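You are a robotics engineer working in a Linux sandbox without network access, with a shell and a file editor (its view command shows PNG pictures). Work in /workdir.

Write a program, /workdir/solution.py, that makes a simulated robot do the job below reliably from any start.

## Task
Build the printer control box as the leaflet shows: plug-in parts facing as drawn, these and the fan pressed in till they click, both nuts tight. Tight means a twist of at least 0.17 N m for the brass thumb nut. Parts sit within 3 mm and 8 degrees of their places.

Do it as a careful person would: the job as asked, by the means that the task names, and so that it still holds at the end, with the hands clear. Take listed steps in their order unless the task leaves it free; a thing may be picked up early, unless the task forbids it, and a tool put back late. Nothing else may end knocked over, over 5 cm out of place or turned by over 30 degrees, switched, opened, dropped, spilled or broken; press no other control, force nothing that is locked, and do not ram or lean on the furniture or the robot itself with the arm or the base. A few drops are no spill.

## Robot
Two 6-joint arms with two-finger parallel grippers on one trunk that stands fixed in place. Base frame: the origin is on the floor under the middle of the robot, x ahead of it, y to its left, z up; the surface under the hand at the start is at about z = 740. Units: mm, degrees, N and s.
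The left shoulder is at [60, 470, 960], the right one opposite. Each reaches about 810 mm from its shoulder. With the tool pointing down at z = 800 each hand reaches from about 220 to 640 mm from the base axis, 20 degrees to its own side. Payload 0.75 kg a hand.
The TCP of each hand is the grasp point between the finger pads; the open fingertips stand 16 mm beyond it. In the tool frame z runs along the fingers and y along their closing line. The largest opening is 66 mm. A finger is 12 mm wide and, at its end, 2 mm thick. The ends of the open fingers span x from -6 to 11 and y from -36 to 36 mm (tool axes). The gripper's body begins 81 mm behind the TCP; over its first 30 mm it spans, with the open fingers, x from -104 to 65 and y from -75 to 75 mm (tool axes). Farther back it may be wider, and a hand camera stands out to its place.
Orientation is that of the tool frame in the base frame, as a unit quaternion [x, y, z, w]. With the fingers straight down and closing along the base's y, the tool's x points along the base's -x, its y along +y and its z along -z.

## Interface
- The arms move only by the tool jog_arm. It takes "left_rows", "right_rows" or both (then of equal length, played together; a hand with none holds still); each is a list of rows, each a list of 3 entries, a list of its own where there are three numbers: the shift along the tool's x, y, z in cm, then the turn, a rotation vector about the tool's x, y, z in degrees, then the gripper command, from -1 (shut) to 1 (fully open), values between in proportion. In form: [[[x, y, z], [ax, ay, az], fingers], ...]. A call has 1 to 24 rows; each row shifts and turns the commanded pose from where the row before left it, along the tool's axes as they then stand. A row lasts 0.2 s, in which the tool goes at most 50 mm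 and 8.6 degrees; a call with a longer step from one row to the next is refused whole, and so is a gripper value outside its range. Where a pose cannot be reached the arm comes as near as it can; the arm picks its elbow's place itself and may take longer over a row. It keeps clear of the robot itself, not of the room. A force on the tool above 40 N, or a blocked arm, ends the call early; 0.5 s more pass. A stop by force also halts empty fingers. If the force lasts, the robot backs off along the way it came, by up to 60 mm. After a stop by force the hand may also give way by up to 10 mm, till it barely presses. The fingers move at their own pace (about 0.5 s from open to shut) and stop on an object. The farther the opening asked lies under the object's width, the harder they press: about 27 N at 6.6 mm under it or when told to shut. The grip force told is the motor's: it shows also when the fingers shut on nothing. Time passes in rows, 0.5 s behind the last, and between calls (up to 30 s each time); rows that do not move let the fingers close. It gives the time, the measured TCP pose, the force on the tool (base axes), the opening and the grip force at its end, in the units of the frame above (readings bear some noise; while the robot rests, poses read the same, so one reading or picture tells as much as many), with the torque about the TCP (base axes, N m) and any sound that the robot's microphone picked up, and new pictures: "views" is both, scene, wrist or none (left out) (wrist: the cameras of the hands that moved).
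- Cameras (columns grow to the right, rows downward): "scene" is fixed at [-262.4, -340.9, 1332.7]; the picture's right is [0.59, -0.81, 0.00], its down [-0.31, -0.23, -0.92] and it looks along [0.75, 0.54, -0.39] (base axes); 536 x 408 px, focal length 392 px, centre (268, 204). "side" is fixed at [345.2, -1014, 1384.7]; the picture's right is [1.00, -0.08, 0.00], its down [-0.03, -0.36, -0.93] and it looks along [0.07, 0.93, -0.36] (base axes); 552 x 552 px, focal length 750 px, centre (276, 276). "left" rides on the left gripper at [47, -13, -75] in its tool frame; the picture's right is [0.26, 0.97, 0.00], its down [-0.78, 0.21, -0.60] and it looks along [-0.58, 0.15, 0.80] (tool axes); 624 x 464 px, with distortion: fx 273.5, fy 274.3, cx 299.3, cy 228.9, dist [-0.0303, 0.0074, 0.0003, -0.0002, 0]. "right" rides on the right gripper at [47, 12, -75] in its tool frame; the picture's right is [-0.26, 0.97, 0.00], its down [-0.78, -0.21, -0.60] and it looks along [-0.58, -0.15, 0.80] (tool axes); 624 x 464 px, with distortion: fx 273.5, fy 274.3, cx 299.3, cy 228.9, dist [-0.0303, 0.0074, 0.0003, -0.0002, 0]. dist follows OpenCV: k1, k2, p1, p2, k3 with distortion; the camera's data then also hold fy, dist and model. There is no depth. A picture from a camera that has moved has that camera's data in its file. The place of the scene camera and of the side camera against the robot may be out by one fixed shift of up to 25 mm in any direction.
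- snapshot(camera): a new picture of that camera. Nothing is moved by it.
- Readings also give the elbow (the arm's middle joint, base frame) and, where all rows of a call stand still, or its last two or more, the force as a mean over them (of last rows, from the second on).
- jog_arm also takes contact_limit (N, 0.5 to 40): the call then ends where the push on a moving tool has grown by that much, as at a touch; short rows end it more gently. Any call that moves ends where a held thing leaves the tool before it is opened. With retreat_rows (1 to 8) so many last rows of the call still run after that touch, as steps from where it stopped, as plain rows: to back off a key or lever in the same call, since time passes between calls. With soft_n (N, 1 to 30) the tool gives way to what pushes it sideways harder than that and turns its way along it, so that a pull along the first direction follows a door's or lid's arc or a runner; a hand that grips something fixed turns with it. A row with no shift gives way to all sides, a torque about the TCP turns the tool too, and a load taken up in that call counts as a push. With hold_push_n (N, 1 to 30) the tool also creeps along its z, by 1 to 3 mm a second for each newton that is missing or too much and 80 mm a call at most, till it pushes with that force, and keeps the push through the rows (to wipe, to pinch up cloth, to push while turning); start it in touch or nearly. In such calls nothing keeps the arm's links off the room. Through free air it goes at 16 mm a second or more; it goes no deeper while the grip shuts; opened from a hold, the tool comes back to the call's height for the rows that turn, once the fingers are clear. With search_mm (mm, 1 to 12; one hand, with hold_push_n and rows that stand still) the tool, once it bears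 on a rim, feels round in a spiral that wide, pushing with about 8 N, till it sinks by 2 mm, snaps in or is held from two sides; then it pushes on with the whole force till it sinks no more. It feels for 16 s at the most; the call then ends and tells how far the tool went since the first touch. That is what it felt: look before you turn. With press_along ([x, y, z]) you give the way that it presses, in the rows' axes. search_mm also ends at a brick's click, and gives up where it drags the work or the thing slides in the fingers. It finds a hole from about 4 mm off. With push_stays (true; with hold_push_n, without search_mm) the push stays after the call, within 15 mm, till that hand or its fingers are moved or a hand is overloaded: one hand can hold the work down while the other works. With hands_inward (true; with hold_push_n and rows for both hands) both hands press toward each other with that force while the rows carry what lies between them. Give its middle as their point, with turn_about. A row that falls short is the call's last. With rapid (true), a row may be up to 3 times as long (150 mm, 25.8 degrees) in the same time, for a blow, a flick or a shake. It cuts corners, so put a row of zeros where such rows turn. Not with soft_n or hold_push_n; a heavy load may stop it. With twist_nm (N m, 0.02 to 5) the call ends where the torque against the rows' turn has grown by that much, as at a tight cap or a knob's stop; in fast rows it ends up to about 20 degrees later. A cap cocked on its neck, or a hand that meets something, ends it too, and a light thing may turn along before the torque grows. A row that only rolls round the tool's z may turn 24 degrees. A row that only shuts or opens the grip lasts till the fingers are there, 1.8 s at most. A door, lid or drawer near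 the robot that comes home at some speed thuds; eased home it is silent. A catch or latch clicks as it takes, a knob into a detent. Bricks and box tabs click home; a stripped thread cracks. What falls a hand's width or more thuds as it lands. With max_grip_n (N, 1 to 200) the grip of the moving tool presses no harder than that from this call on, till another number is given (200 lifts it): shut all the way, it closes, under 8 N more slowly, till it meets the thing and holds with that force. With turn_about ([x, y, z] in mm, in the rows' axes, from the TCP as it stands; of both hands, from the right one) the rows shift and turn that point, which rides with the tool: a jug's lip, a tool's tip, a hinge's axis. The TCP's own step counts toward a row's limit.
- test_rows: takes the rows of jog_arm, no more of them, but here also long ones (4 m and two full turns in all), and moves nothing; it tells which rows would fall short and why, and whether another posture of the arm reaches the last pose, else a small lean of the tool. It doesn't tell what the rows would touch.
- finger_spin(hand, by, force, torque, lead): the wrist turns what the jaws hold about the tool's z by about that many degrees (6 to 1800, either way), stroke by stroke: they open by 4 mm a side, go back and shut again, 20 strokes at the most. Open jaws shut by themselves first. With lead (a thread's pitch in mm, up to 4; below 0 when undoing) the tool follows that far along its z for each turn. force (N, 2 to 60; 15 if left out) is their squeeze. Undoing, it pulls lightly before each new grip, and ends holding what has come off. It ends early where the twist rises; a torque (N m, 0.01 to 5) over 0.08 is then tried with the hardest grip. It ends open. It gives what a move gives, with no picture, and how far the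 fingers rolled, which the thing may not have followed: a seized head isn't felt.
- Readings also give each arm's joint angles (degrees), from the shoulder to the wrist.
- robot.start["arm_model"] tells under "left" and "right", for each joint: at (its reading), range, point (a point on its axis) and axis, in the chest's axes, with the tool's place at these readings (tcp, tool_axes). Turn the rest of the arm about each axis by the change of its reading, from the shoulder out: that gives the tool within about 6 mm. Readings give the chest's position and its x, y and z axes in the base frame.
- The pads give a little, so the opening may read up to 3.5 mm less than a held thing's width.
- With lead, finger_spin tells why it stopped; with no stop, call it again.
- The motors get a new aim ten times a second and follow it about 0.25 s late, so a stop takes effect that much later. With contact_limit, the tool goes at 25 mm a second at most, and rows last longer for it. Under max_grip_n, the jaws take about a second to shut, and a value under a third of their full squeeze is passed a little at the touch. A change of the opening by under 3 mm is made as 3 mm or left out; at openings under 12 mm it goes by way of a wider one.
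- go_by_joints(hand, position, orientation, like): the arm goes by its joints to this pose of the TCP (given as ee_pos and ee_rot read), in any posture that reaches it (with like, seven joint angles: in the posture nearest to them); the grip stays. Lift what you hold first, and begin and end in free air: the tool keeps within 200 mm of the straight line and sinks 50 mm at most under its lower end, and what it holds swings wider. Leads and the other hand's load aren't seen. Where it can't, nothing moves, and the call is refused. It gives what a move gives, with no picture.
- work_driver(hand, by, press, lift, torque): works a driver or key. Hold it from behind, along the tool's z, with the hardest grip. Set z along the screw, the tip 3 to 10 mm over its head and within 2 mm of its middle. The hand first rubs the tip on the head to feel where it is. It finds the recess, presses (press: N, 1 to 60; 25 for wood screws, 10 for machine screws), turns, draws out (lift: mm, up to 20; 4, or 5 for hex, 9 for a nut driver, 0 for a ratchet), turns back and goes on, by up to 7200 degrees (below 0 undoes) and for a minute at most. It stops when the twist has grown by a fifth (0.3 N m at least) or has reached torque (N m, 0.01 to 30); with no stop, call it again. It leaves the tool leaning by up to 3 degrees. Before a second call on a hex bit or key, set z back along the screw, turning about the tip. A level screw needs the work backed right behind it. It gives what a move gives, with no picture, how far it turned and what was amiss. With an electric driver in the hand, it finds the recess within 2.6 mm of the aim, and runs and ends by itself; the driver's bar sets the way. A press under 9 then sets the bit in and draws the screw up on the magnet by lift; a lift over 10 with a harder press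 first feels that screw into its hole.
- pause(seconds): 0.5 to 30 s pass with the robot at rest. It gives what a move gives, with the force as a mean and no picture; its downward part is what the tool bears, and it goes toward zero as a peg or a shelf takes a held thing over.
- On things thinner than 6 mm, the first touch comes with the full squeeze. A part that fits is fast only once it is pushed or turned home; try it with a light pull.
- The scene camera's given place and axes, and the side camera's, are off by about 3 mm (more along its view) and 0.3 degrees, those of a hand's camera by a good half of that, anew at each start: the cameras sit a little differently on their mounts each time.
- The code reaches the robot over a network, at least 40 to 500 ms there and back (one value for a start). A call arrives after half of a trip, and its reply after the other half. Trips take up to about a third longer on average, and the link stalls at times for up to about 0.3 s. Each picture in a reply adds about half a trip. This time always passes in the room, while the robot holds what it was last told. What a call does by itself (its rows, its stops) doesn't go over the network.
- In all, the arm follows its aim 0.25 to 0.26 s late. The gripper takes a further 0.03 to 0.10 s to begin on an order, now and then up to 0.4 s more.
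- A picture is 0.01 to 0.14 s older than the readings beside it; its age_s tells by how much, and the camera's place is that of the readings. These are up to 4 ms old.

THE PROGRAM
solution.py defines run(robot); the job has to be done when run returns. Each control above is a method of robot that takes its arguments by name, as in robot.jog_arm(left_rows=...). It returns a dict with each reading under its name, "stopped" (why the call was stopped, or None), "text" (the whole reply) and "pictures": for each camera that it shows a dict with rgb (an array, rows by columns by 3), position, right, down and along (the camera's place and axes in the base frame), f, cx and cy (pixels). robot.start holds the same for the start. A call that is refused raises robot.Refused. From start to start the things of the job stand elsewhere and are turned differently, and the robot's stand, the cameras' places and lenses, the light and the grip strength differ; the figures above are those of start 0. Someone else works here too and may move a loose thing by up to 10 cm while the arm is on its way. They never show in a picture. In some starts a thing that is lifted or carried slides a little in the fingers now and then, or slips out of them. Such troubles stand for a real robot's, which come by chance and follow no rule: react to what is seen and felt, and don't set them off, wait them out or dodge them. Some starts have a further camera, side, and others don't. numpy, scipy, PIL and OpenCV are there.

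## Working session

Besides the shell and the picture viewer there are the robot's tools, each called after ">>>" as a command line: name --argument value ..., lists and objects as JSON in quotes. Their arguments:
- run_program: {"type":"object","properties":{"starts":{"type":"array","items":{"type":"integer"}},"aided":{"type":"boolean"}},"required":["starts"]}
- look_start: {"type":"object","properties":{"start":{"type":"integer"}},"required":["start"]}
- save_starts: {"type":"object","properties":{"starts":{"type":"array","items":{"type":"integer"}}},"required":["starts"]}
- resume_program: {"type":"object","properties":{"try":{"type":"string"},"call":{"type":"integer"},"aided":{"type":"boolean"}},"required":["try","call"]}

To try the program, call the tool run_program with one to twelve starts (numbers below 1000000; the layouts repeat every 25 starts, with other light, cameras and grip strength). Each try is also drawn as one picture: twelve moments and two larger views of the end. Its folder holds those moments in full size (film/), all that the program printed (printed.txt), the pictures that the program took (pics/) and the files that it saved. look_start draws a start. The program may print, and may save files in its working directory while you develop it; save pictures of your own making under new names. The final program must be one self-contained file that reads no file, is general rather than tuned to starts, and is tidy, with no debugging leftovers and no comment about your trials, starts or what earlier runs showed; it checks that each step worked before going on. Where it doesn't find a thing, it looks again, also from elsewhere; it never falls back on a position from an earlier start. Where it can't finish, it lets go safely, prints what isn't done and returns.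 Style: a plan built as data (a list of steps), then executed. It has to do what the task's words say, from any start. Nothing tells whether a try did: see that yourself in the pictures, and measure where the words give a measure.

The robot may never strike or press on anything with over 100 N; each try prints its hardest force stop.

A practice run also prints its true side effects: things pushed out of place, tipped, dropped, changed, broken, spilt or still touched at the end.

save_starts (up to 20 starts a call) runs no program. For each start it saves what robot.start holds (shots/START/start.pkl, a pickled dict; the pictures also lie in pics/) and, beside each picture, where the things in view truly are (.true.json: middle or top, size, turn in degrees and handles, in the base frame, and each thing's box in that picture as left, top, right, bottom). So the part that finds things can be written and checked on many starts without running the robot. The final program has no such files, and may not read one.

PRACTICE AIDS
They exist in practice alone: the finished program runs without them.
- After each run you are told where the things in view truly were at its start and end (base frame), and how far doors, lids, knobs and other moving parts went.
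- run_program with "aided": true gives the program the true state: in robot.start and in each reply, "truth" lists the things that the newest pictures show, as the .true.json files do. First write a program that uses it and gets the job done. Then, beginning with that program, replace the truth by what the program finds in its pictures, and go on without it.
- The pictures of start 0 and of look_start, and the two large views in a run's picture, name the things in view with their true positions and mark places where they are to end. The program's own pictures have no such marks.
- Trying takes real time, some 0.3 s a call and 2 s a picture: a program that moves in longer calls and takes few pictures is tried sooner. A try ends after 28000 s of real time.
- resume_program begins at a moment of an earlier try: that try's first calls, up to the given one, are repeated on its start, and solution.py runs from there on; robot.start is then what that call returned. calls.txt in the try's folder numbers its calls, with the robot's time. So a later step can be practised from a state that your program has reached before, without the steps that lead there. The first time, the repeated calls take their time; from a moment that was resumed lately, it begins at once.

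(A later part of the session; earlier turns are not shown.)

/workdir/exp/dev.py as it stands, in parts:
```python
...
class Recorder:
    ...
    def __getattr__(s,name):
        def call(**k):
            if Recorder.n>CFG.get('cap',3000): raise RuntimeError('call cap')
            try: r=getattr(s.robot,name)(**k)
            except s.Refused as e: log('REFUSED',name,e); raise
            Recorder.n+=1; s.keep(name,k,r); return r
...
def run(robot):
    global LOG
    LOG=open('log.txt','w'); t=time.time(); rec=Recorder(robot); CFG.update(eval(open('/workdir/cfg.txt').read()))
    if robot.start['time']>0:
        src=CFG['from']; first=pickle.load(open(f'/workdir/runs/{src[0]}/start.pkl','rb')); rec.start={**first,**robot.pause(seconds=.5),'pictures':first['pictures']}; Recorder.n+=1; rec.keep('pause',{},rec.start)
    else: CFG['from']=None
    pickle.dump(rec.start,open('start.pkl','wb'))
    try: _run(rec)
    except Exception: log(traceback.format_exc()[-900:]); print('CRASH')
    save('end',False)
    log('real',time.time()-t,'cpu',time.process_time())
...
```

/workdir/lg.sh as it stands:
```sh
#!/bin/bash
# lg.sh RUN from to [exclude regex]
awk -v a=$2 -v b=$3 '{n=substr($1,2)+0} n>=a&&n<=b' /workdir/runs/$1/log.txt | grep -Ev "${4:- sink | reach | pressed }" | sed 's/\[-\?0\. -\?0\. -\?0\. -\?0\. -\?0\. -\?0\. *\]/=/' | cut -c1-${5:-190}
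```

>>> run_program --starts '[28,50,35,34,33,30,56,61]' --aided true

```text
start 28: the program ran to its end; ended at 2623 s after 1928 calls; force stops 0; side effects: none; picture: runs/024_start28/film.png
truly, at the start (base frame, mm): main board middle [574.0, 355.0, 767.0], turned 91.0 degrees; case hood middle [564.0, -195.0, 769.0], turned -90.0 degrees; motor driver middle [413.0, 379.0, 750.0], turned 158.0 degrees; motor driver middle [496.0, 360.0, 756.0], turned 167.0 degrees; motor driver middle [497.0, 181.0, 751.0], turned 161.0 degrees; motor driver middle [581.0, 252.0, 756.0], turned -21.0 degrees; red blade fuse middle [516.0, 257.0, 751.0], turned -48.0 degrees; blue blade fuse middle [484.0, 396.0, 751.0], turned 172.0 degrees; green terminal plug middle [430.0, -74.0, 754.0], turned 15.0 degrees; orange terminal plug middle [484.0, -144.0, 754.0], turned 150.0 degrees; radio module middle [467.0, 213.0, 762.0], turned -90.0 degrees; case fan middle [418.0, -291.0, 755.0], turned 94.0 degrees; brass thumb nut middle [596.0, -61.0, 749.0], turned -87.0 degrees; brass thumb nut middle [429.0, -141.0, 755.0], turned -142.0 degrees; hood board middle [528.0, -195.0, 747.0], turned -90.0 degrees; control case middle [558.0, 60.0, 769.0], turned -90.0 degrees
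truly, at the end (base frame, mm): main board middle [552.0, 54.0, 763.0], turned -88.0 degrees; case hood middle [552.0, 54.0, 778.0], turned -88.0 degrees; motor driver middle [585.0, 13.0, 765.0], turned -88.0 degrees; motor driver middle [584.0, 41.0, 765.0], turned -88.0 degrees; motor driver middle [583.0, 97.0, 765.0], turned -88.0 degrees; motor driver middle [583.0, 69.0, 765.0], turned -89.0 degrees; red blade fuse middle [518.0, 101.0, 764.0], turned 91.0 degrees; blue blade fuse middle [519.0, 77.0, 764.0], turned 91.0 degrees; green terminal plug middle [518.0, 45.0, 765.0], turned -89.0 degrees; orange terminal plug middle [519.0, 11.0, 765.0], turned -89.0 degrees; radio module middle [550.0, 99.0, 768.0], turned -88.0 degrees; case fan middle [552.0, 54.0, 799.0], turned 2.0 degrees; brass thumb nut middle [554.0, -29.0, 796.0], turned -23.0 degrees; brass thumb nut middle [550.0, 137.0, 796.0], turned 113.0 degrees; module board middle [528.0, 316.0, 748.0], turned -90.0 degrees; hood board middle [528.0, -194.0, 747.0], turned -90.0 degrees
Trying again to plug the driver into socket Y, as the driver slipped out of the fingers.
Trying again to put the hood on, as the hood slipped out of the fingers.
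Trying again to set a nut on the left stud, as the nut slipped out of the fingers.
The control box is built.

start 50: the program ran to its end; ended at 5333 s after 3266 calls; force stops 1, the hardest at 40 N; side effects: none; picture: runs/024_start50/film.png
truly, at the start (base frame, mm): main board middle [474.0, 407.0, 767.0], turned -100.0 degrees; case hood middle [473.0, -165.0, 769.0], turned -109.0 degrees; motor driver middle [432.0, 511.0, 756.0], turned -63.0 degrees; motor driver middle [377.0, 510.0, 756.0], turned -111.0 degrees; motor driver middle [323.0, 507.0, 750.0], turned -168.0 degrees; motor driver middle [431.0, 299.0, 756.0], turned -3.0 degrees; red blade fuse middle [394.0, 324.0, 751.0], turned -92.0 degrees; blue blade fuse middle [324.0, 449.0, 743.0], turned -165.0 degrees; green terminal plug middle [481.0, 25.0, 754.0], turned 69.0 degrees; orange terminal plug middle [450.0, 2.0, 754.0], turned -110.0 degrees; radio module middle [357.0, 324.0, 762.0], turned -100.0 degrees; case fan middle [362.0, -82.0, 758.0], turned -95.0 degrees; brass thumb nut middle [357.0, -137.0, 755.0], turned -95.0 degrees; brass thumb nut middle [352.0, -183.0, 755.0], turned -95.0 degrees; hood board middle [428.0, -85.0, 747.0], turned -95.0 degrees; module board middle [435.0, 414.0, 748.0], turned -100.0 degrees
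truly, at the end (base frame, mm): main board middle [456.0, 158.0, 763.0], turned -88.0 degrees; case hood middle [455.0, 158.0, 778.0], turned -88.0 degrees; green terminal plug middle [422.0, 149.0, 765.0], turned -89.0 degrees; case fan middle [455.0, 158.0, 799.0], turned -178.0 degrees; brass thumb nut middle [458.0, 75.0, 796.0], turned 98.0 degrees; brass thumb nut middle [452.0, 241.0, 796.0], turned -173.0 degrees; module board middle [437.0, 400.0, 748.0], turned -99.0 degrees; control case middle [455.0, 158.0, 769.0], turned -88.0 degrees; hood board middle [426.0, -86.0, 747.0], turned -95.0 degrees
Trying again to plug the radio into socket RADIO, as the radio slipped out of the fingers.
Trying again to plug the radio into socket RADIO, as the radio slipped out of the fingers.
Trying again to plug the radio into socket RADIO, as the radio was not gripped.
Trying again to plug the radio into socket RADIO, as the radio was not where it had been.
Trying again to plug the radio into socket RADIO, as the radio slipped out of the fingers.
Trying again to plug the radio into socket RADIO, as the radio was not gripped.
Trying again to plug the radio into socket RADIO, as the radio was not gripped.
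Stopped, as the radio was not where it had been. Not done: plug the radio into socket RADIO; plug the red fuse into socket 10A; plug the blue fuse into socket 15A; plug the green plug into socket POWER; plug the orange plug into socket HEAT; put the hood on; set a nut on the left stud; screw the left nut tight; set a nut on the right stud; screw the right nut tight; press the fan into the hood; slide the box back to its place.
Trying again to plug the red fuse into socket 10A, as the red fuse was not where it had been.
Trying again to plug the orange plug into socket HEAT, as the orange plug slipped out of the fingers.
Trying again to set a nut on the left stud, as the nut was not where it had been.
The control box is built.

start 35: the program ran to its end; ended at 2431 s after 1856 calls; force stops 1, the hardest at 40 N; side effects: none; picture: runs/024_start35/film.png
truly, at the start (base frame, mm): main board middle [482.0, 299.0, 767.0], turned -89.0 degrees; case hood middle [492.0, -205.0, 769.0], turned -90.0 degrees; motor driver middle [381.0, 398.0, 758.0], turned -89.0 degrees; motor driver middle [388.0, 250.0, 756.0], turned -49.0 degrees; motor driver middle [482.0, 200.0, 756.0], turned -91.0 degrees; motor driver middle [448.0, 419.0, 756.0], turned -44.0 degrees; red blade fuse middle [351.0, 225.0, 751.0], turned 3.0 degrees; blue blade fuse middle [443.0, 196.0, 751.0], turned 67.0 degrees; green terminal plug middle [413.0, -62.0, 746.0], turned -4.0 degrees; orange terminal plug middle [341.0, -129.0, 746.0], turned 160.0 degrees; radio module middle [382.0, 197.0, 762.0], turned -89.0 degrees; case fan middle [390.0, -207.0, 758.0], turned -90.0 degrees; brass thumb nut middle [390.0, -262.0, 755.0], turned -90.0 degrees; brass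 thumb nut middle [437.0, -327.0, 755.0], turned 32.0 degrees; module board middle [442.0, 299.0, 748.0], turned -89.0 degrees; control case middle [458.0, 60.0, 769.0], turned -90.0 degrees
truly, at the end (base frame, mm): main board middle [450.0, 54.0, 763.0], turned -92.0 degrees; case hood middle [451.0, 54.0, 778.0], turned 88.0 degrees; motor driver middle [484.0, 95.0, 765.0], turned -92.0 degrees; motor driver middle [482.0, 39.0, 765.0], turned -91.0 degrees; motor driver middle [483.0, 67.0, 765.0], turned -92.0 degrees; motor driver middle [481.0, 11.0, 765.0], turned -92.0 degrees; red blade fuse middle [420.0, 103.0, 764.0], turned 88.0 degrees; blue blade fuse middle [419.0, 79.0, 764.0], turned -92.0 degrees; green terminal plug middle [416.0, 47.0, 765.0], turned -91.0 degrees; orange terminal plug middle [415.0, 13.0, 766.0], turned -92.0 degrees; radio module middle [451.0, 99.0, 768.0], turned -92.0 degrees; case fan middle [451.0, 54.0, 799.0], turned -92.0 degrees; brass thumb nut middle [447.0, -29.0, 796.0], turned -74.0 degrees; brass thumb nut middle [453.0, 137.0, 796.0], turned -101.0 degrees; module board middle [445.0, 299.0, 748.0], turned -89.0 degrees; hood board middle [456.0, -205.0, 747.0], turned -90.0 degrees
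Trying again to plug the driver into socket E, as the driver did not click.
Trying again to plug the blue fuse into socket 15A, as the blue fuse slipped out of the fingers.
Trying again to plug the blue fuse into socket 15A, as no hand could get a grip on the blue fuse.
Trying again to plug the blue fuse into socket 15A, as no hand could get a grip on the blue fuse.
Trying again to set a nut on the left stud, as the nut slipped out of the fingers.
The control box is built.

start 34: the program ran to its end; ended at 2342 s after 1871 calls; force stops 0; side effects: none; picture: runs/024_start34/film.png
truly, at the start (base frame, mm): main board middle [535.0, 442.0, 764.0], turned 116.0 degrees; case hood middle [514.0, -145.0, 769.0], turned -90.0 degrees; motor driver middle [489.0, 228.0, 748.0], turned -133.0 degrees; motor driver middle [385.0, 278.0, 756.0], turned 139.0 degrees; motor driver middle [444.0, 329.0, 756.0], turned 170.0 degrees; motor driver middle [395.0, 465.0, 756.0], turned -11.0 degrees; red blade fuse middle [443.0, 263.0, 751.0], turned 46.0 degrees; blue blade fuse middle [486.0, 274.0, 751.0], turned 58.0 degrees; green terminal plug middle [437.0, -56.0, 754.0], turned -86.0 degrees; orange terminal plug middle [399.0, -188.0, 754.0], turned 134.0 degrees; radio module middle [417.0, 263.0, 762.0], turned -90.0 degrees; case fan middle [367.0, -135.0, 755.0], turned -16.0 degrees; brass thumb nut middle [459.0, -11.0, 750.0], turned -72.0 degrees; hood board middle [478.0, -145.0, 747.0], turned -90.0 degrees; control case middle [508.0, 110.0, 769.0], turned -90.0 degrees; module board middle [478.0, 365.0, 748.0], turned -90.0 degrees
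truly, at the end (base frame, mm): main board middle [501.0, 102.0, 763.0], turned -90.0 degrees; case hood middle [501.0, 102.0, 778.0], turned -90.0 degrees; motor driver middle [533.0, 116.0, 765.0], turned -90.0 degrees; motor driver middle [533.0, 144.0, 765.0], turned -90.0 degrees; motor driver middle [533.0, 88.0, 765.0], turned -90.0 degrees; motor driver middle [533.0, 60.0, 765.0], turned -89.0 degrees; red blade fuse middle [469.0, 150.0, 765.0], turned 90.0 degrees; blue blade fuse middle [469.0, 126.0, 764.0], turned 90.0 degrees; green terminal plug middle [467.0, 94.0, 765.0], turned -90.0 degrees; orange terminal plug middle [467.0, 60.0, 765.0], turned -90.0 degrees; radio module middle [500.0, 147.0, 768.0], turned -90.0 degrees; case fan middle [501.0, 102.0, 799.0], turned -90.0 degrees; brass thumb nut middle [501.0, 19.0, 796.0], turned 21.0 degrees; brass thumb nut middle [501.0, 185.0, 796.0], turned -9.0 degrees; module board middle [479.0, 366.0, 748.0], turned -90.0 degrees; hood board middle [479.0, -143.0, 747.0], turned -90.0 degrees
Trying again to plug the driver into socket X, as the driver was not gripped.
Trying again to plug the driver into socket Y, as the driver slipped out of the fingers.
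Trying again to set a nut on the left stud, as the nut slipped out of the fingers.
Trying again to set a nut on the right stud, as the nut was not where it had been.
The control box is built.

start 33: the program ran to its end; ended at 3703 s after 2074 calls; force stops 0; side effects: cb main on the floor; cb driver0 on the floor; cb driver1 on the floor; cb driver2 on the floor; cb driver3 on the floor; picture: runs/024_start33/film.png
truly, at the start (base frame, mm): main board middle [539.0, 322.0, 767.0], turned -95.0 degrees; case hood middle [537.0, -198.0, 769.0], turned -91.0 degrees; motor driver middle [407.0, 355.0, 756.0], turned 60.0 degrees; motor driver middle [456.0, 335.0, 756.0], turned -5.0 degrees; motor driver middle [453.0, 182.0, 748.0], turned 55.0 degrees; motor driver middle [409.0, 406.0, 756.0], turned -113.0 degrees; red blade fuse middle [475.0, 403.0, 751.0], turned -30.0 degrees; blue blade fuse middle [397.0, 313.0, 751.0], turned 175.0 degrees; green terminal plug middle [451.0, -128.0, 754.0], turned -58.0 degrees; orange terminal plug middle [446.0, -295.0, 754.0], turned 43.0 degrees; radio module middle [431.0, 229.0, 762.0], turned -95.0 degrees; case fan middle [408.0, -204.0, 758.0], turned 2.0 degrees; brass thumb nut middle [408.0, -263.0, 755.0], turned 57.0 degrees; brass thumb nut middle [372.0, -135.0, 747.0], turned -151.0 degrees; module board middle [499.0, 326.0, 748.0], turned -95.0 degrees; control case middle [508.0, 60.0, 769.0], turned -90.0 degrees
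truly, at the end (base frame, mm): main board middle [349.0, 221.0, 11.0], turned 91.0 degrees; case hood middle [535.0, -209.0, 769.0], turned -91.0 degrees; blue blade fuse middle [393.0, 313.0, 748.0], turned -173.0 degrees; green terminal plug middle [341.0, -64.0, 750.0], turned 180.0 degrees; orange terminal plug middle [446.0, -268.0, 758.0], turned 149.0 degrees; radio module middle [354.0, 143.0, 760.0], turned 8.0 degrees; case fan middle [406.0, -203.0, 758.0], turned 1.0 degrees; brass thumb nut middle [406.0, -262.0, 755.0], turned 57.0 degrees; brass thumb nut middle [372.0, -135.0, 747.0], turned -151.0 degrees; module board middle [501.0, 325.0, 748.0], turned -95.0 degrees; hood board middle [498.0, -197.0, 747.0], turned -91.0 degrees; control case middle [356.0, 70.0, 769.0], turned -85.0 degrees
nd again.
Trying again to plug the green plug into socket POWER, as the main board was not found again.
Trying again to plug the green plug into socket POWER, as the main board was not found again.
Trying again to plug the green plug into socket POWER, as the main board was not found again.
Trying again to plug the green plug into socket POWER, as the main board was not found again.
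Trying again to plug the green plug into socket POWER, as the main board was not found again.
Stopped, as the main board was not found again. Not done: plug the green plug into socket POWER; plug the orange plug into socket HEAT; put the hood on; set a nut on the left stud; screw the left nut tight; set a nut on the right stud; screw the right nut tight; press the fan into the hood; slide the box back to its place.
Trying again to plug the orange plug into socket HEAT, as the case was not where it had been.
Trying again to plug the orange plug into socket HEAT, as the main board was not found again.
Trying again to plug the orange plug into socket HEAT, as the main board was not found again.
Trying again to plug the orange plug into socket HEAT, as the main board was not found again.
Trying again to plug the orange plug into socket HEAT, as the main board was not found again.
Trying again to plug the orange plug into socket HEAT, as the main board was not found again.
Trying again to plug the orange plug into socket HEAT, as the main board was not found again.
Stopped, as the main board was not found again. Not done: plug the orange plug into socket HEAT; put the hood on; set a nut on the left stud; screw the left nut tight; set a nut on the right stud; screw the right nut tight; press the fan into the hood; slide the box back to its place.
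Trying again to put the hood on, as the case was not where it had been.
Trying again to put the hood on, as the main board was not found again.
Trying again to put the hood on, as the main board was not found again.
Trying again to put the hood on, as the main board was not found again.
Trying again to put the hood on, as the main board was not found again.
Trying again to put the hood on, as the main board was not found again.
Trying again to put the hood on, as the main board was not found again.
Stopped, as the main board was not found again. Not done: put the hood on; set a nut on the left stud; screw the left nut tight; set a nut on the right stud; screw the right nut tight; press the fan into the hood; slide the box back to its place.

start 30: the program ran to its end; ended at 5068 s after 3401 calls; force stops 0; side effects: none; picture: runs/024_start30/film.png
truly, at the start (base frame, mm): main board middle [598.0, 312.0, 767.0], turned -84.0 degrees; case hood middle [564.0, -195.0, 769.0], turned -90.0 degrees; motor driver middle [413.0, 317.0, 749.0], turned -121.0 degrees; motor driver middle [558.0, 418.0, 756.0], turned -44.0 degrees; motor driver middle [422.0, 177.0, 748.0], turned -89.0 degrees; motor driver middle [430.0, 419.0, 756.0], turned 37.0 degrees; red blade fuse middle [502.0, 411.0, 751.0], turned -62.0 degrees; blue blade fuse middle [449.0, 292.0, 751.0], turned 15.0 degrees; green terminal plug middle [432.0, -94.0, 754.0], turned 147.0 degrees; orange terminal plug middle [475.0, -71.0, 754.0], turned 91.0 degrees; radio module middle [467.0, 213.0, 762.0], turned -90.0 degrees; case fan middle [422.0, -155.0, 756.0], turned -97.0 degrees; brass thumb nut middle [421.0, -237.0, 751.0], turned -81.0 degrees; brass thumb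 nut middle [462.0, -299.0, 755.0], turned -90.0 degrees; module board middle [528.0, 315.0, 748.0], turned -90.0 degrees; control case middle [558.0, 60.0, 769.0], turned -90.0 degrees
truly, at the end (base frame, mm): main board middle [494.0, 88.0, 761.0], turned -83.0 degrees; case hood middle [564.0, -195.0, 769.0], turned -90.0 degrees; motor driver middle [528.0, 78.0, 756.0], turned -85.0 degrees; motor driver middle [550.0, 114.0, 748.0], turned 87.0 degrees; motor driver middle [524.0, 106.0, 756.0], turned -83.0 degrees; motor driver middle [501.0, 112.0, 759.0], turned -96.0 degrees; red blade fuse middle [457.0, 132.0, 768.0], turned 98.0 degrees; blue blade fuse middle [461.0, 108.0, 768.0], turned 98.0 degrees; green terminal plug middle [397.0, -48.0, 746.0], turned -180.0 degrees; orange terminal plug middle [475.0, -71.0, 754.0], turned 92.0 degrees; radio module middle [543.0, 162.0, 746.0], turned -74.0 degrees; case fan middle [422.0, -155.0, 756.0], turned -97.0 degrees; brass thumb nut middle [421.0, -237.0, 751.0], turned -81.0 degrees; brass thumb nut middle [462.0, -299.0, 755.0], turned -90.0 degrees; control case middle [398.0, 63.0, 769.0], turned -89.0 degrees; hood board middle [528.0, -195.0, 747.0], turned -90.0 degrees
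ap.
Trying again to take the hands clear, as call cap.
Trying again to take the hands clear, as call cap.
Trying again to take the hands clear, as call cap.
Trying again to take the hands clear, as call cap.
Stopped, as call cap. Not done: plug the green plug into socket POWER; plug the orange plug into socket HEAT; put the hood on; set a nut on the left stud; screw the left nut tight; set a nut on the right stud; screw the right nut tight; press the fan into the hood; slide the box back to its place.
Trying again to plug the orange plug into socket HEAT, as call cap.
Trying again to plug the orange plug into socket HEAT, as call cap.
Trying again to plug the orange plug into socket HEAT, as call cap.
Trying again to plug the orange plug into socket HEAT, as call cap.
Trying again to plug the orange plug into socket HEAT, as call cap.
Trying again to plug the orange plug into socket HEAT, as call cap.
Trying again to plug the orange plug into socket HEAT, as call cap.
Trying again to take the hands clear, as call cap.
Trying again to take the hands clear, as call cap.
Trying again to take the hands clear, as call cap.
Trying again to take the hands clear, as call cap.
Trying again to take the hands clear, as call cap.
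Trying again to take the hands clear, as call cap.
Trying again to take the hands clear, as call cap.
Stopped, as call cap. Not done: plug the orange plug into socket HEAT; put the hood on; set a nut on the left stud; screw the left nut tight; set a nut on the right stud; screw the right nut tight; press the fan into the hood; slide the box back to its place.
Trying again to put the hood on, as call cap.
Trying again to put the hood on, as call cap.
Trying again to put the hood on, as call cap.
Trying again to put the hood on, as call cap.
Trying again to put the hood on, as call cap.
Trying again to put the hood on, as call cap.
Trying again to put the hood on, as call cap.
Trying again to take the hands clear, as call cap.
Trying again to take the hands clear, as call cap.
Trying again to take the hands clear, as call cap.
Trying again to take the hands clear, as call cap.
Trying again to take the hands clear, as call cap.
Trying again to take the hands clear, as call cap.
Trying again to take the hands clear, as call cap.
Stopped, as call cap. Not done: put the hood on; set a nut on the left stud; screw the left nut tight; set a nut on the right stud; screw the right nut tight; press the fan into the hood; slide the box back to its place.

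start 56: the program ran to its end; ended at 3705 s after 2256 calls; force stops 0; side effects: none; picture: runs/024_start56/film.png
truly, at the start (base frame, mm): main board middle [589.0, 350.0, 767.0], turned -97.0 degrees; case hood middle [564.0, -145.0, 769.0], turned -90.0 degrees; motor driver middle [549.0, 241.0, 751.0], turned -96.0 degrees; motor driver middle [448.0, 342.0, 756.0], turned -177.0 degrees; motor driver middle [450.0, 253.0, 756.0], turned -124.0 degrees; motor driver middle [496.0, 459.0, 756.0], turned -11.0 degrees; red blade fuse middle [509.0, 316.0, 751.0], turned 12.0 degrees; blue blade fuse middle [504.0, 369.0, 751.0], turned 2.0 degrees; green terminal plug middle [438.0, -9.0, 746.0], turned 0.0 degrees; orange terminal plug middle [433.0, -53.0, 754.0], turned -144.0 degrees; radio module middle [481.0, 271.0, 762.0], turned -87.0 degrees; case fan middle [462.0, -148.0, 758.0], turned -90.0 degrees; brass thumb nut middle [415.0, -211.0, 752.0], turned -86.0 degrees; brass thumb nut middle [462.0, -249.0, 755.0], turned -90.0 degrees; module board middle [537.0, 375.0, 748.0], turned -87.0 degrees; hood board middle [528.0, -145.0, 747.0], turned -90.0 degrees
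truly, at the end (base frame, mm): main board middle [549.0, 104.0, 763.0], turned -92.0 degrees; case hood middle [549.0, 105.0, 778.0], turned -92.0 degrees; motor driver middle [582.0, 117.0, 765.0], turned -92.0 degrees; motor driver middle [581.0, 89.0, 765.0], turned -92.0 degrees; motor driver middle [582.0, 145.0, 765.0], turned -92.0 degrees; motor driver middle [580.0, 61.0, 765.0], turned -93.0 degrees; red blade fuse middle [519.0, 153.0, 764.0], turned 88.0 degrees; blue blade fuse middle [518.0, 130.0, 764.0], turned 88.0 degrees; green terminal plug middle [515.0, 98.0, 765.0], turned -93.0 degrees; orange terminal plug middle [514.0, 64.0, 766.0], turned -91.0 degrees; radio module middle [550.0, 149.0, 768.0], turned -92.0 degrees; case fan middle [549.0, 105.0, 799.0], turned 88.0 degrees; brass thumb nut middle [546.0, 21.0, 796.0], turned -88.0 degrees; brass thumb nut middle [552.0, 187.0, 796.0], turned 165.0 degrees; module board middle [551.0, 370.0, 748.0], turned -87.0 degrees; hood board middle [528.0, -145.0, 747.0], turned -90.0 degrees
Trying again to plug the driver into socket E, as the driver slipped out of the fingers.
Trying again to plug the red fuse into socket 10A, as the red fuse was not where it had been.
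Trying again to plug the red fuse into socket 10A, as the red fuse was not gripped.
Trying again to plug the red fuse into socket 10A, as the red fuse was not gripped.
Trying again to plug the blue fuse into socket 15A, as the blue fuse was not where it had been.
Trying again to press the fan into the hood, as the fan slipped out of the fingers.
The control box is built.

start 61: the program ran to its end; ended at 4265 s after 2898 calls; force stops 1, the hardest at 49 N; side effects: cb power on the floor; picture: runs/024_start61/film.png
truly, at the start (base frame, mm): main board middle [569.0, 319.0, 767.0], turned -89.0 degrees; case hood middle [589.0, -260.0, 769.0], turned 114.0 degrees; motor driver middle [468.0, 416.0, 758.0], turned -89.0 degrees; motor driver middle [421.0, 344.0, 752.0], turned 168.0 degrees; motor driver middle [429.0, 299.0, 756.0], turned 63.0 degrees; motor driver middle [484.0, 260.0, 756.0], turned 58.0 degrees; red blade fuse middle [441.0, 265.0, 751.0], turned 14.0 degrees; blue blade fuse middle [555.0, 418.0, 751.0], turned -37.0 degrees; green terminal plug middle [423.0, -273.0, 750.0], turned 157.0 degrees; orange terminal plug middle [442.0, -72.0, 750.0], turned -14.0 degrees; radio module middle [471.0, 215.0, 762.0], turned -89.0 degrees; case fan middle [455.0, -207.0, 758.0], turned -80.0 degrees; brass thumb nut middle [464.0, -261.0, 755.0], turned -80.0 degrees; brass thumb nut middle [492.0, -92.0, 755.0], turned 180.0 degrees; module board middle [529.0, 318.0, 748.0], turned -89.0 degrees; hood board middle [519.0, -193.0, 747.0], turned -80.0 degrees
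truly, at the end (base frame, mm): main board middle [550.0, 53.0, 763.0], turned -91.0 degrees; case hood middle [550.0, 53.0, 778.0], turned -90.0 degrees; motor driver middle [583.0, 94.0, 765.0], turned -91.0 degrees; motor driver middle [582.0, 10.0, 765.0], turned -91.0 degrees; motor driver middle [582.0, 66.0, 765.0], turned -90.0 degrees; red blade fuse middle [519.0, 101.0, 764.0], turned 89.0 degrees; green terminal plug middle [194.0, 351.0, 10.0], turned 128.0 degrees; orange terminal plug middle [516.0, 11.0, 765.0], turned -90.0 degrees; case fan middle [550.0, 53.0, 799.0], turned -180.0 degrees; brass thumb nut middle [550.0, -31.0, 796.0], turned 65.0 degrees; brass thumb nut middle [551.0, 135.0, 796.0], turned 80.0 degrees; module board middle [530.0, 318.0, 748.0], turned -89.0 degrees; hood board middle [517.0, -193.0, 747.0], turned -80.0 degrees
Trying again to plug the green plug into socket POWER, as the green plug slipped out of the fingers.
Trying again to plug the green plug into socket POWER, as no green plug was found.
Trying again to plug the green plug into socket POWER, as no green plug was found.
Trying again to plug the green plug into socket POWER, as no green plug was found.
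Trying again to plug the green plug into socket POWER, as no green plug was found.
Trying again to plug the green plug into socket POWER, as no green plug was found.
Trying again to plug the green plug into socket POWER, as no green plug was found.
Stopped, as no green plug was found. Not done: plug the green plug into socket POWER; plug the orange plug into socket HEAT; put the hood on; set a nut on the left stud; screw the left nut tight; set a nut on the right stud; screw the right nut tight; press the fan into the hood; slide the box back to its place.
Trying again to plug the orange plug into socket HEAT, as the right arm was stopped on its way.
Trying again to plug the orange plug into socket HEAT, as the right hand met something on its way.
Trying again to plug the orange plug into socket HEAT, as the right hand met something on its way.
Trying again to plug the orange plug into socket HEAT, as the right hand met something on its way.
Trying again to set a nut on the right stud, as the nut slipped out of the fingers.
The control box is built.
```

```bash
cd /workdir; rm -rf /tmp/src_024; cp -r src /tmp/src_024; sed -i "s/raise RuntimeError('call cap')/raise KeyboardInterrupt('call cap')/; s/    except Exception: log(traceback/    except BaseException: log(traceback/" exp/dev.py; sed -i '/if 2 < number < 12: continue/d' src/k_plan.py; export OMP_NUM_THREADS=1; for r in 33 30 61 50; do python3 sm.py 024_start$r | cut -c1-420 | head -5; done
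```

```text
## 024_start33
#224 s2 main w1 SLID e7.1
#369 s4 driver w2 w1 e-0.6 r-0.2 r-0.2 e-0.7 r-0.1 r0.0 e-2.0 r-0.3 r-0.4 e-1.4 r-0.3 r-0.3 e3.7 snap
#516 s5 driver w2 w1 #565TRB:INJECTED [-12.9 7.7]; #584TRB:driver slipped out of fingers; w1 #616TRB:driver was not gripped; w1 e4.9 snap

## 024_start30
#312 s4 driver w2 w1 #361TRB:INJECTED [-17.7 -11.9]; #380TRB:driver slipped out of fingers; w3 w2 w1 e0.7 r2.6 phf #543TRB:driver did not click; w3 pop#567 SLID w2 w3 w2 w2 w1 #788TRB:case was not where it had been; w2 w1 e3.4 snap pht
#1027 s6 driver w3 #1044TRB:driver was not where it had been; #1088TRB:no hand could get a grip on driver; #1131TRB:no hand could get a grip on driver; #1174TRB:no hand could get a grip on driver; #1217TRB:no hand could get a grip on driver; #1260TRB:no hand could get a grip on driver; #1303TRB:no hand could get a grip on driver; #1346TRB:no hand could get a grip on driver;
#1347 s7 radio w1 e5.0 phf #1440TRB:radio did not click; w1 #1479TRB:radio was not where it had been; w2 #1548TRB:radio was not where it had been; w2 #1587TRB:radio was not where it had been; w1 #1665TRB:radio was not gripped; w1 #1787TRB:no hand could get a grip on radio; w2 #1842TRB:radio was not gripped; w1 #1876TRB:radio was not where it had been;

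## 024_start61
#1016 s10 green w2 w1 #1067TRB:INJECTED [-9. -14.4]; thud#1068 #1187TRB:green plug slipped out of fingers; #1319TRB:no green plug was found; #1435TRB:no green plug was found; #1545TRB:no green plug was found; #1677TRB:no green plug was found; #1800TRB:no green plug was found; #1929TRB:no green plug was found; #2052TRB:no green plug was found;
#2053 s11 orange w3 w2 #2106STOP:force #2106TRB:right arm was stopped on its way; w1 #2172TRB:right hand met something on its way; w1 #2190TRB:right hand met something on its way; w1 w3 #2243TRB:right hand met something on its way; w3 w1 e2.0 snap pht
#2617 s15 nut w1 #2636TRB:INJECTED [11.1 1. ]; SLID #2655TRB:nut slipped out of fingers; w1 e4.5 [#2898 96min]

## 024_start50
#603 s7 radio w1 #622TRB:INJECTED [1. 14.3]; #683TRB:radio slipped out of fingers; w1 w1 #913TRB:radio slipped out of fingers; w1 #1166TRB:radio was not gripped; w1 #1435TRB:radio was not where it had been; w1 #1477TRB:radio slipped out of fingers; w1 #1737TRB:radio was not gripped; w1 #1808TRB:radio was not gripped; w1 #2064TRB:radio was not where it had been;
#2065 s8 red w2 #2089TRB:red fuse was not where it had been; w2 w1 e0.9 snap
#2452 s11 orange w2 w1 #2513TRB:INJECTED [-19.6 -2.5]; #2544TRB:orange plug slipped out of fingers; w1 w2 w1 e3.5 snap pht
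```

```bash
cd /workdir && export OMP_NUM_THREADS=1; X='head pan| sink | reach | pressed [0-9]|halo|front|in hand  '; python3 sm.py 024_start33 | cut -c1-330 | sed -n '6,7p'; ./lg.sh 024_start33 700 900 "$X" 170 | sed "s/'//g" | awk '/STEP 7/{p=1} p' | head -36
```

```text
#660 s6 driver w2 SLID w1 e-2.3 r-0.1 r-0.1 snap e4.8
#754 s7 radio w1 #772TRB:INJECTED [8.7 21.7]; SLID #827TRB:radio slipped out of fingers; w1 thud, thud#865 w2 #1162TRB:radio was not gripped; #1175TRB:main board was not found again; #1188TRB:main board was not found again; #1201TRB:main board was not found again; #1214TRB:main board was not found again; #1227TRB:main board was 
#754 == STEP 7 plug the radio into socket RADIO
#754 way radio 9 0.04 [(left, 21, 9, 0, [350, 112, 753], 0)] 2
#758 see radio 0.67 0.84 [3.1 -3.3 1.5 -2.2 -3.4 0.2] -1.56
#763 see radio 0.67 0.82 [0.6 0.2 0.2 -0.4 -0.4 0. ] -0.97
#766 grip 21.00 19.90
#771 in hand NEW 0.53 0.76 0.71 [2. -0.5 0.1 0.8 3.9 0.8] 19.90
#772 TROUBLE INJECTED [8.7 21.7]
#779 in hand SLID 0.21 0.81 0.39 [-4.4 1.6 -0. -3.4 -5.8 -1.1] 0.00
#791 nest 0.43 0.26 0.81 [8.1 4.3 -4.2 -0.6 3.1 0. ]
#797 search radio [352. 72. 760.6] [(radio, 0.47, 0.66, 430)]
#803 search radio [440. 424. 755.] [(radio, 0.48, 0.52, 144)]
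#803 search radio [436. 392. 755.] [(radio, 0.35, 0.42, 66)]
#810 search radio [436. -140. 755.] [(radio, 0.39, 0.47, 70)]
#818 search radio [436. 360. 755.] [(radio, 0.45, 0.4, 50)]
#824 search radio [336. 128. 760.6] [(radio, 0.41, 0.75, 480)]
#827 TROUBLE the radio slipped out of the fingers
#831 way radio 88 22.46 [(left, 24, 24, 27, [327, 205, 742], 90)] 141
#835 see radio 0.41 0.75 [-1.3 -0.4 2.4 1.7 -1. 1.4] -2.91
#841 see radio 0.40 0.76 [0.5 0.4 -0.2 -0.2 -0.6 -0. ] -1.38
#845 grip 24.29 11.70
#849 in hand NEW 0.07 0.32 0.71 [-0.6 -0.1 -1.3 0.3 -6.1 0. ] 10.70
#864 see radio 0.08 0.17 [1.1 0.9 -1.4 -0.2 0. -1.6] 1.39
#865 !! [heard: thud, thud]
#876 nest 0.44 0.28 0.83 [7.7 4. -5.8 -0.2 3.6 -0.1]
#882 search radio [352. 68. 760.6] [(radio, 0.0, 0.97, 400)]
#888 search radio [436. 360. 755.] [(radio, 0.33, 0.42, 79)]
#888 search radio [432. 332. 755.] [(radio, 0.43, 0.41, 74)]
#888 search radio [432. 388. 755.] [(radio, 0.42, 0.53, 168)]
#894 search radio [328. 128. 760.6] [(radio, 0.12, 0.99, 588)]
#894 search radio [432. 236. 755.] [(radio, 0.4, 0.5, 69)]
#897 search radio [432. 268. 755.] [(radio, 0.42, 0.5, 88)]
```

```bash
cd /workdir && export OMP_NUM_THREADS=1; X='head pan| sink | reach | pressed [0-9]|halo|front|in hand  | box '; ./lg.sh 024_start30 455 572 "$X" 170 | sed "s/'//g" | head -30
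```

```text
#458 see driver 0.59 0.80 [-0. -0.1 0.2 0.2 -0.1 0.3] -0.51
#463 grip 13.50 12.50
#469 in hand NEW 0.70 0.71 0.64 [-0.1 0. -0. -0.4 0.7 -0.6] 12.40
#480 feeler [0. 0.]
#486 entered driver 0.66 true [-0.8 -0.6 3.9] yaw-1 tilt0 case[400, 63]-89
#494 rose 2.66 0.56
#508 released False [-0.8 9.4 0.9] yaw-180 tilt102 case[400, 62]-89
#531 pressed home False -5.19 [-0.8 9.4 0.9] yaw-180 tilt102 case[400, 62]-89
#543 search driver [436. 84. 760.8] [(driver, 0.75, 0.94, 717), (blue fuse, 0.51, 0.53, 107)]
#543 TROUBLE the driver did not click
#547 way driver 99 11.06 [(left, 21, 9, 4, [490, 106, 748], 95), (left, 21, 45, 42, [496, 117, 740], 6), (left, 13, 0, 0, [434, 74, 753], 0)] 122
#551 see driver 0.75 0.94 [0.6 -0.3 2.3 -0.2 0.4 1. ] -2.38
#555 see driver 0.79 0.94 [-0.1 -0.2 1. -0. 0.2 0.1] -2.16
#560 grip 21.00 22.00
#565 in hand NEW 0.38 0.74 0.94 [-0.4 -0.4 -0.5 -0.1 1. -1.9] 22.00
#567 !! [heard: pop]
#568 in hand SLID 0.23 0.73 0.96 [-0.4 0. -1.6 -0.9 5.8 0.8] 19.80
```

```bash
cd /workdir && cat cfg.txt && ls && wc -l src/*.py
```

```text
{'cap':3400,'drops':(2,[3,4,5,6,7,8,9,10,11,13,15,17])}
__pycache__
bigfits.pkl
cfg.txt
colours.pkl
crop.py
crops.py
exp
fv.py
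joint.pkl
ld.py
lg.sh
lst.py
mk.sh
mont.py
off008.pkl
pics
pv.py
runs
rv.py
shots
sm.py
solution.py
src
start0
sub.py
truth0.pkl
v
   127 src/a_geom.py
   336 src/b_vision.py
   114 src/c_models.py
    65 src/d_camera.py
   142 src/e_arm.py
    91 src/f_bench.py
   136 src/g_hand.py
   453 src/h_finder.py
   219 src/i_planner.py
   452 src/j_builder.py
    55 src/k_plan.py
  2190 total
```

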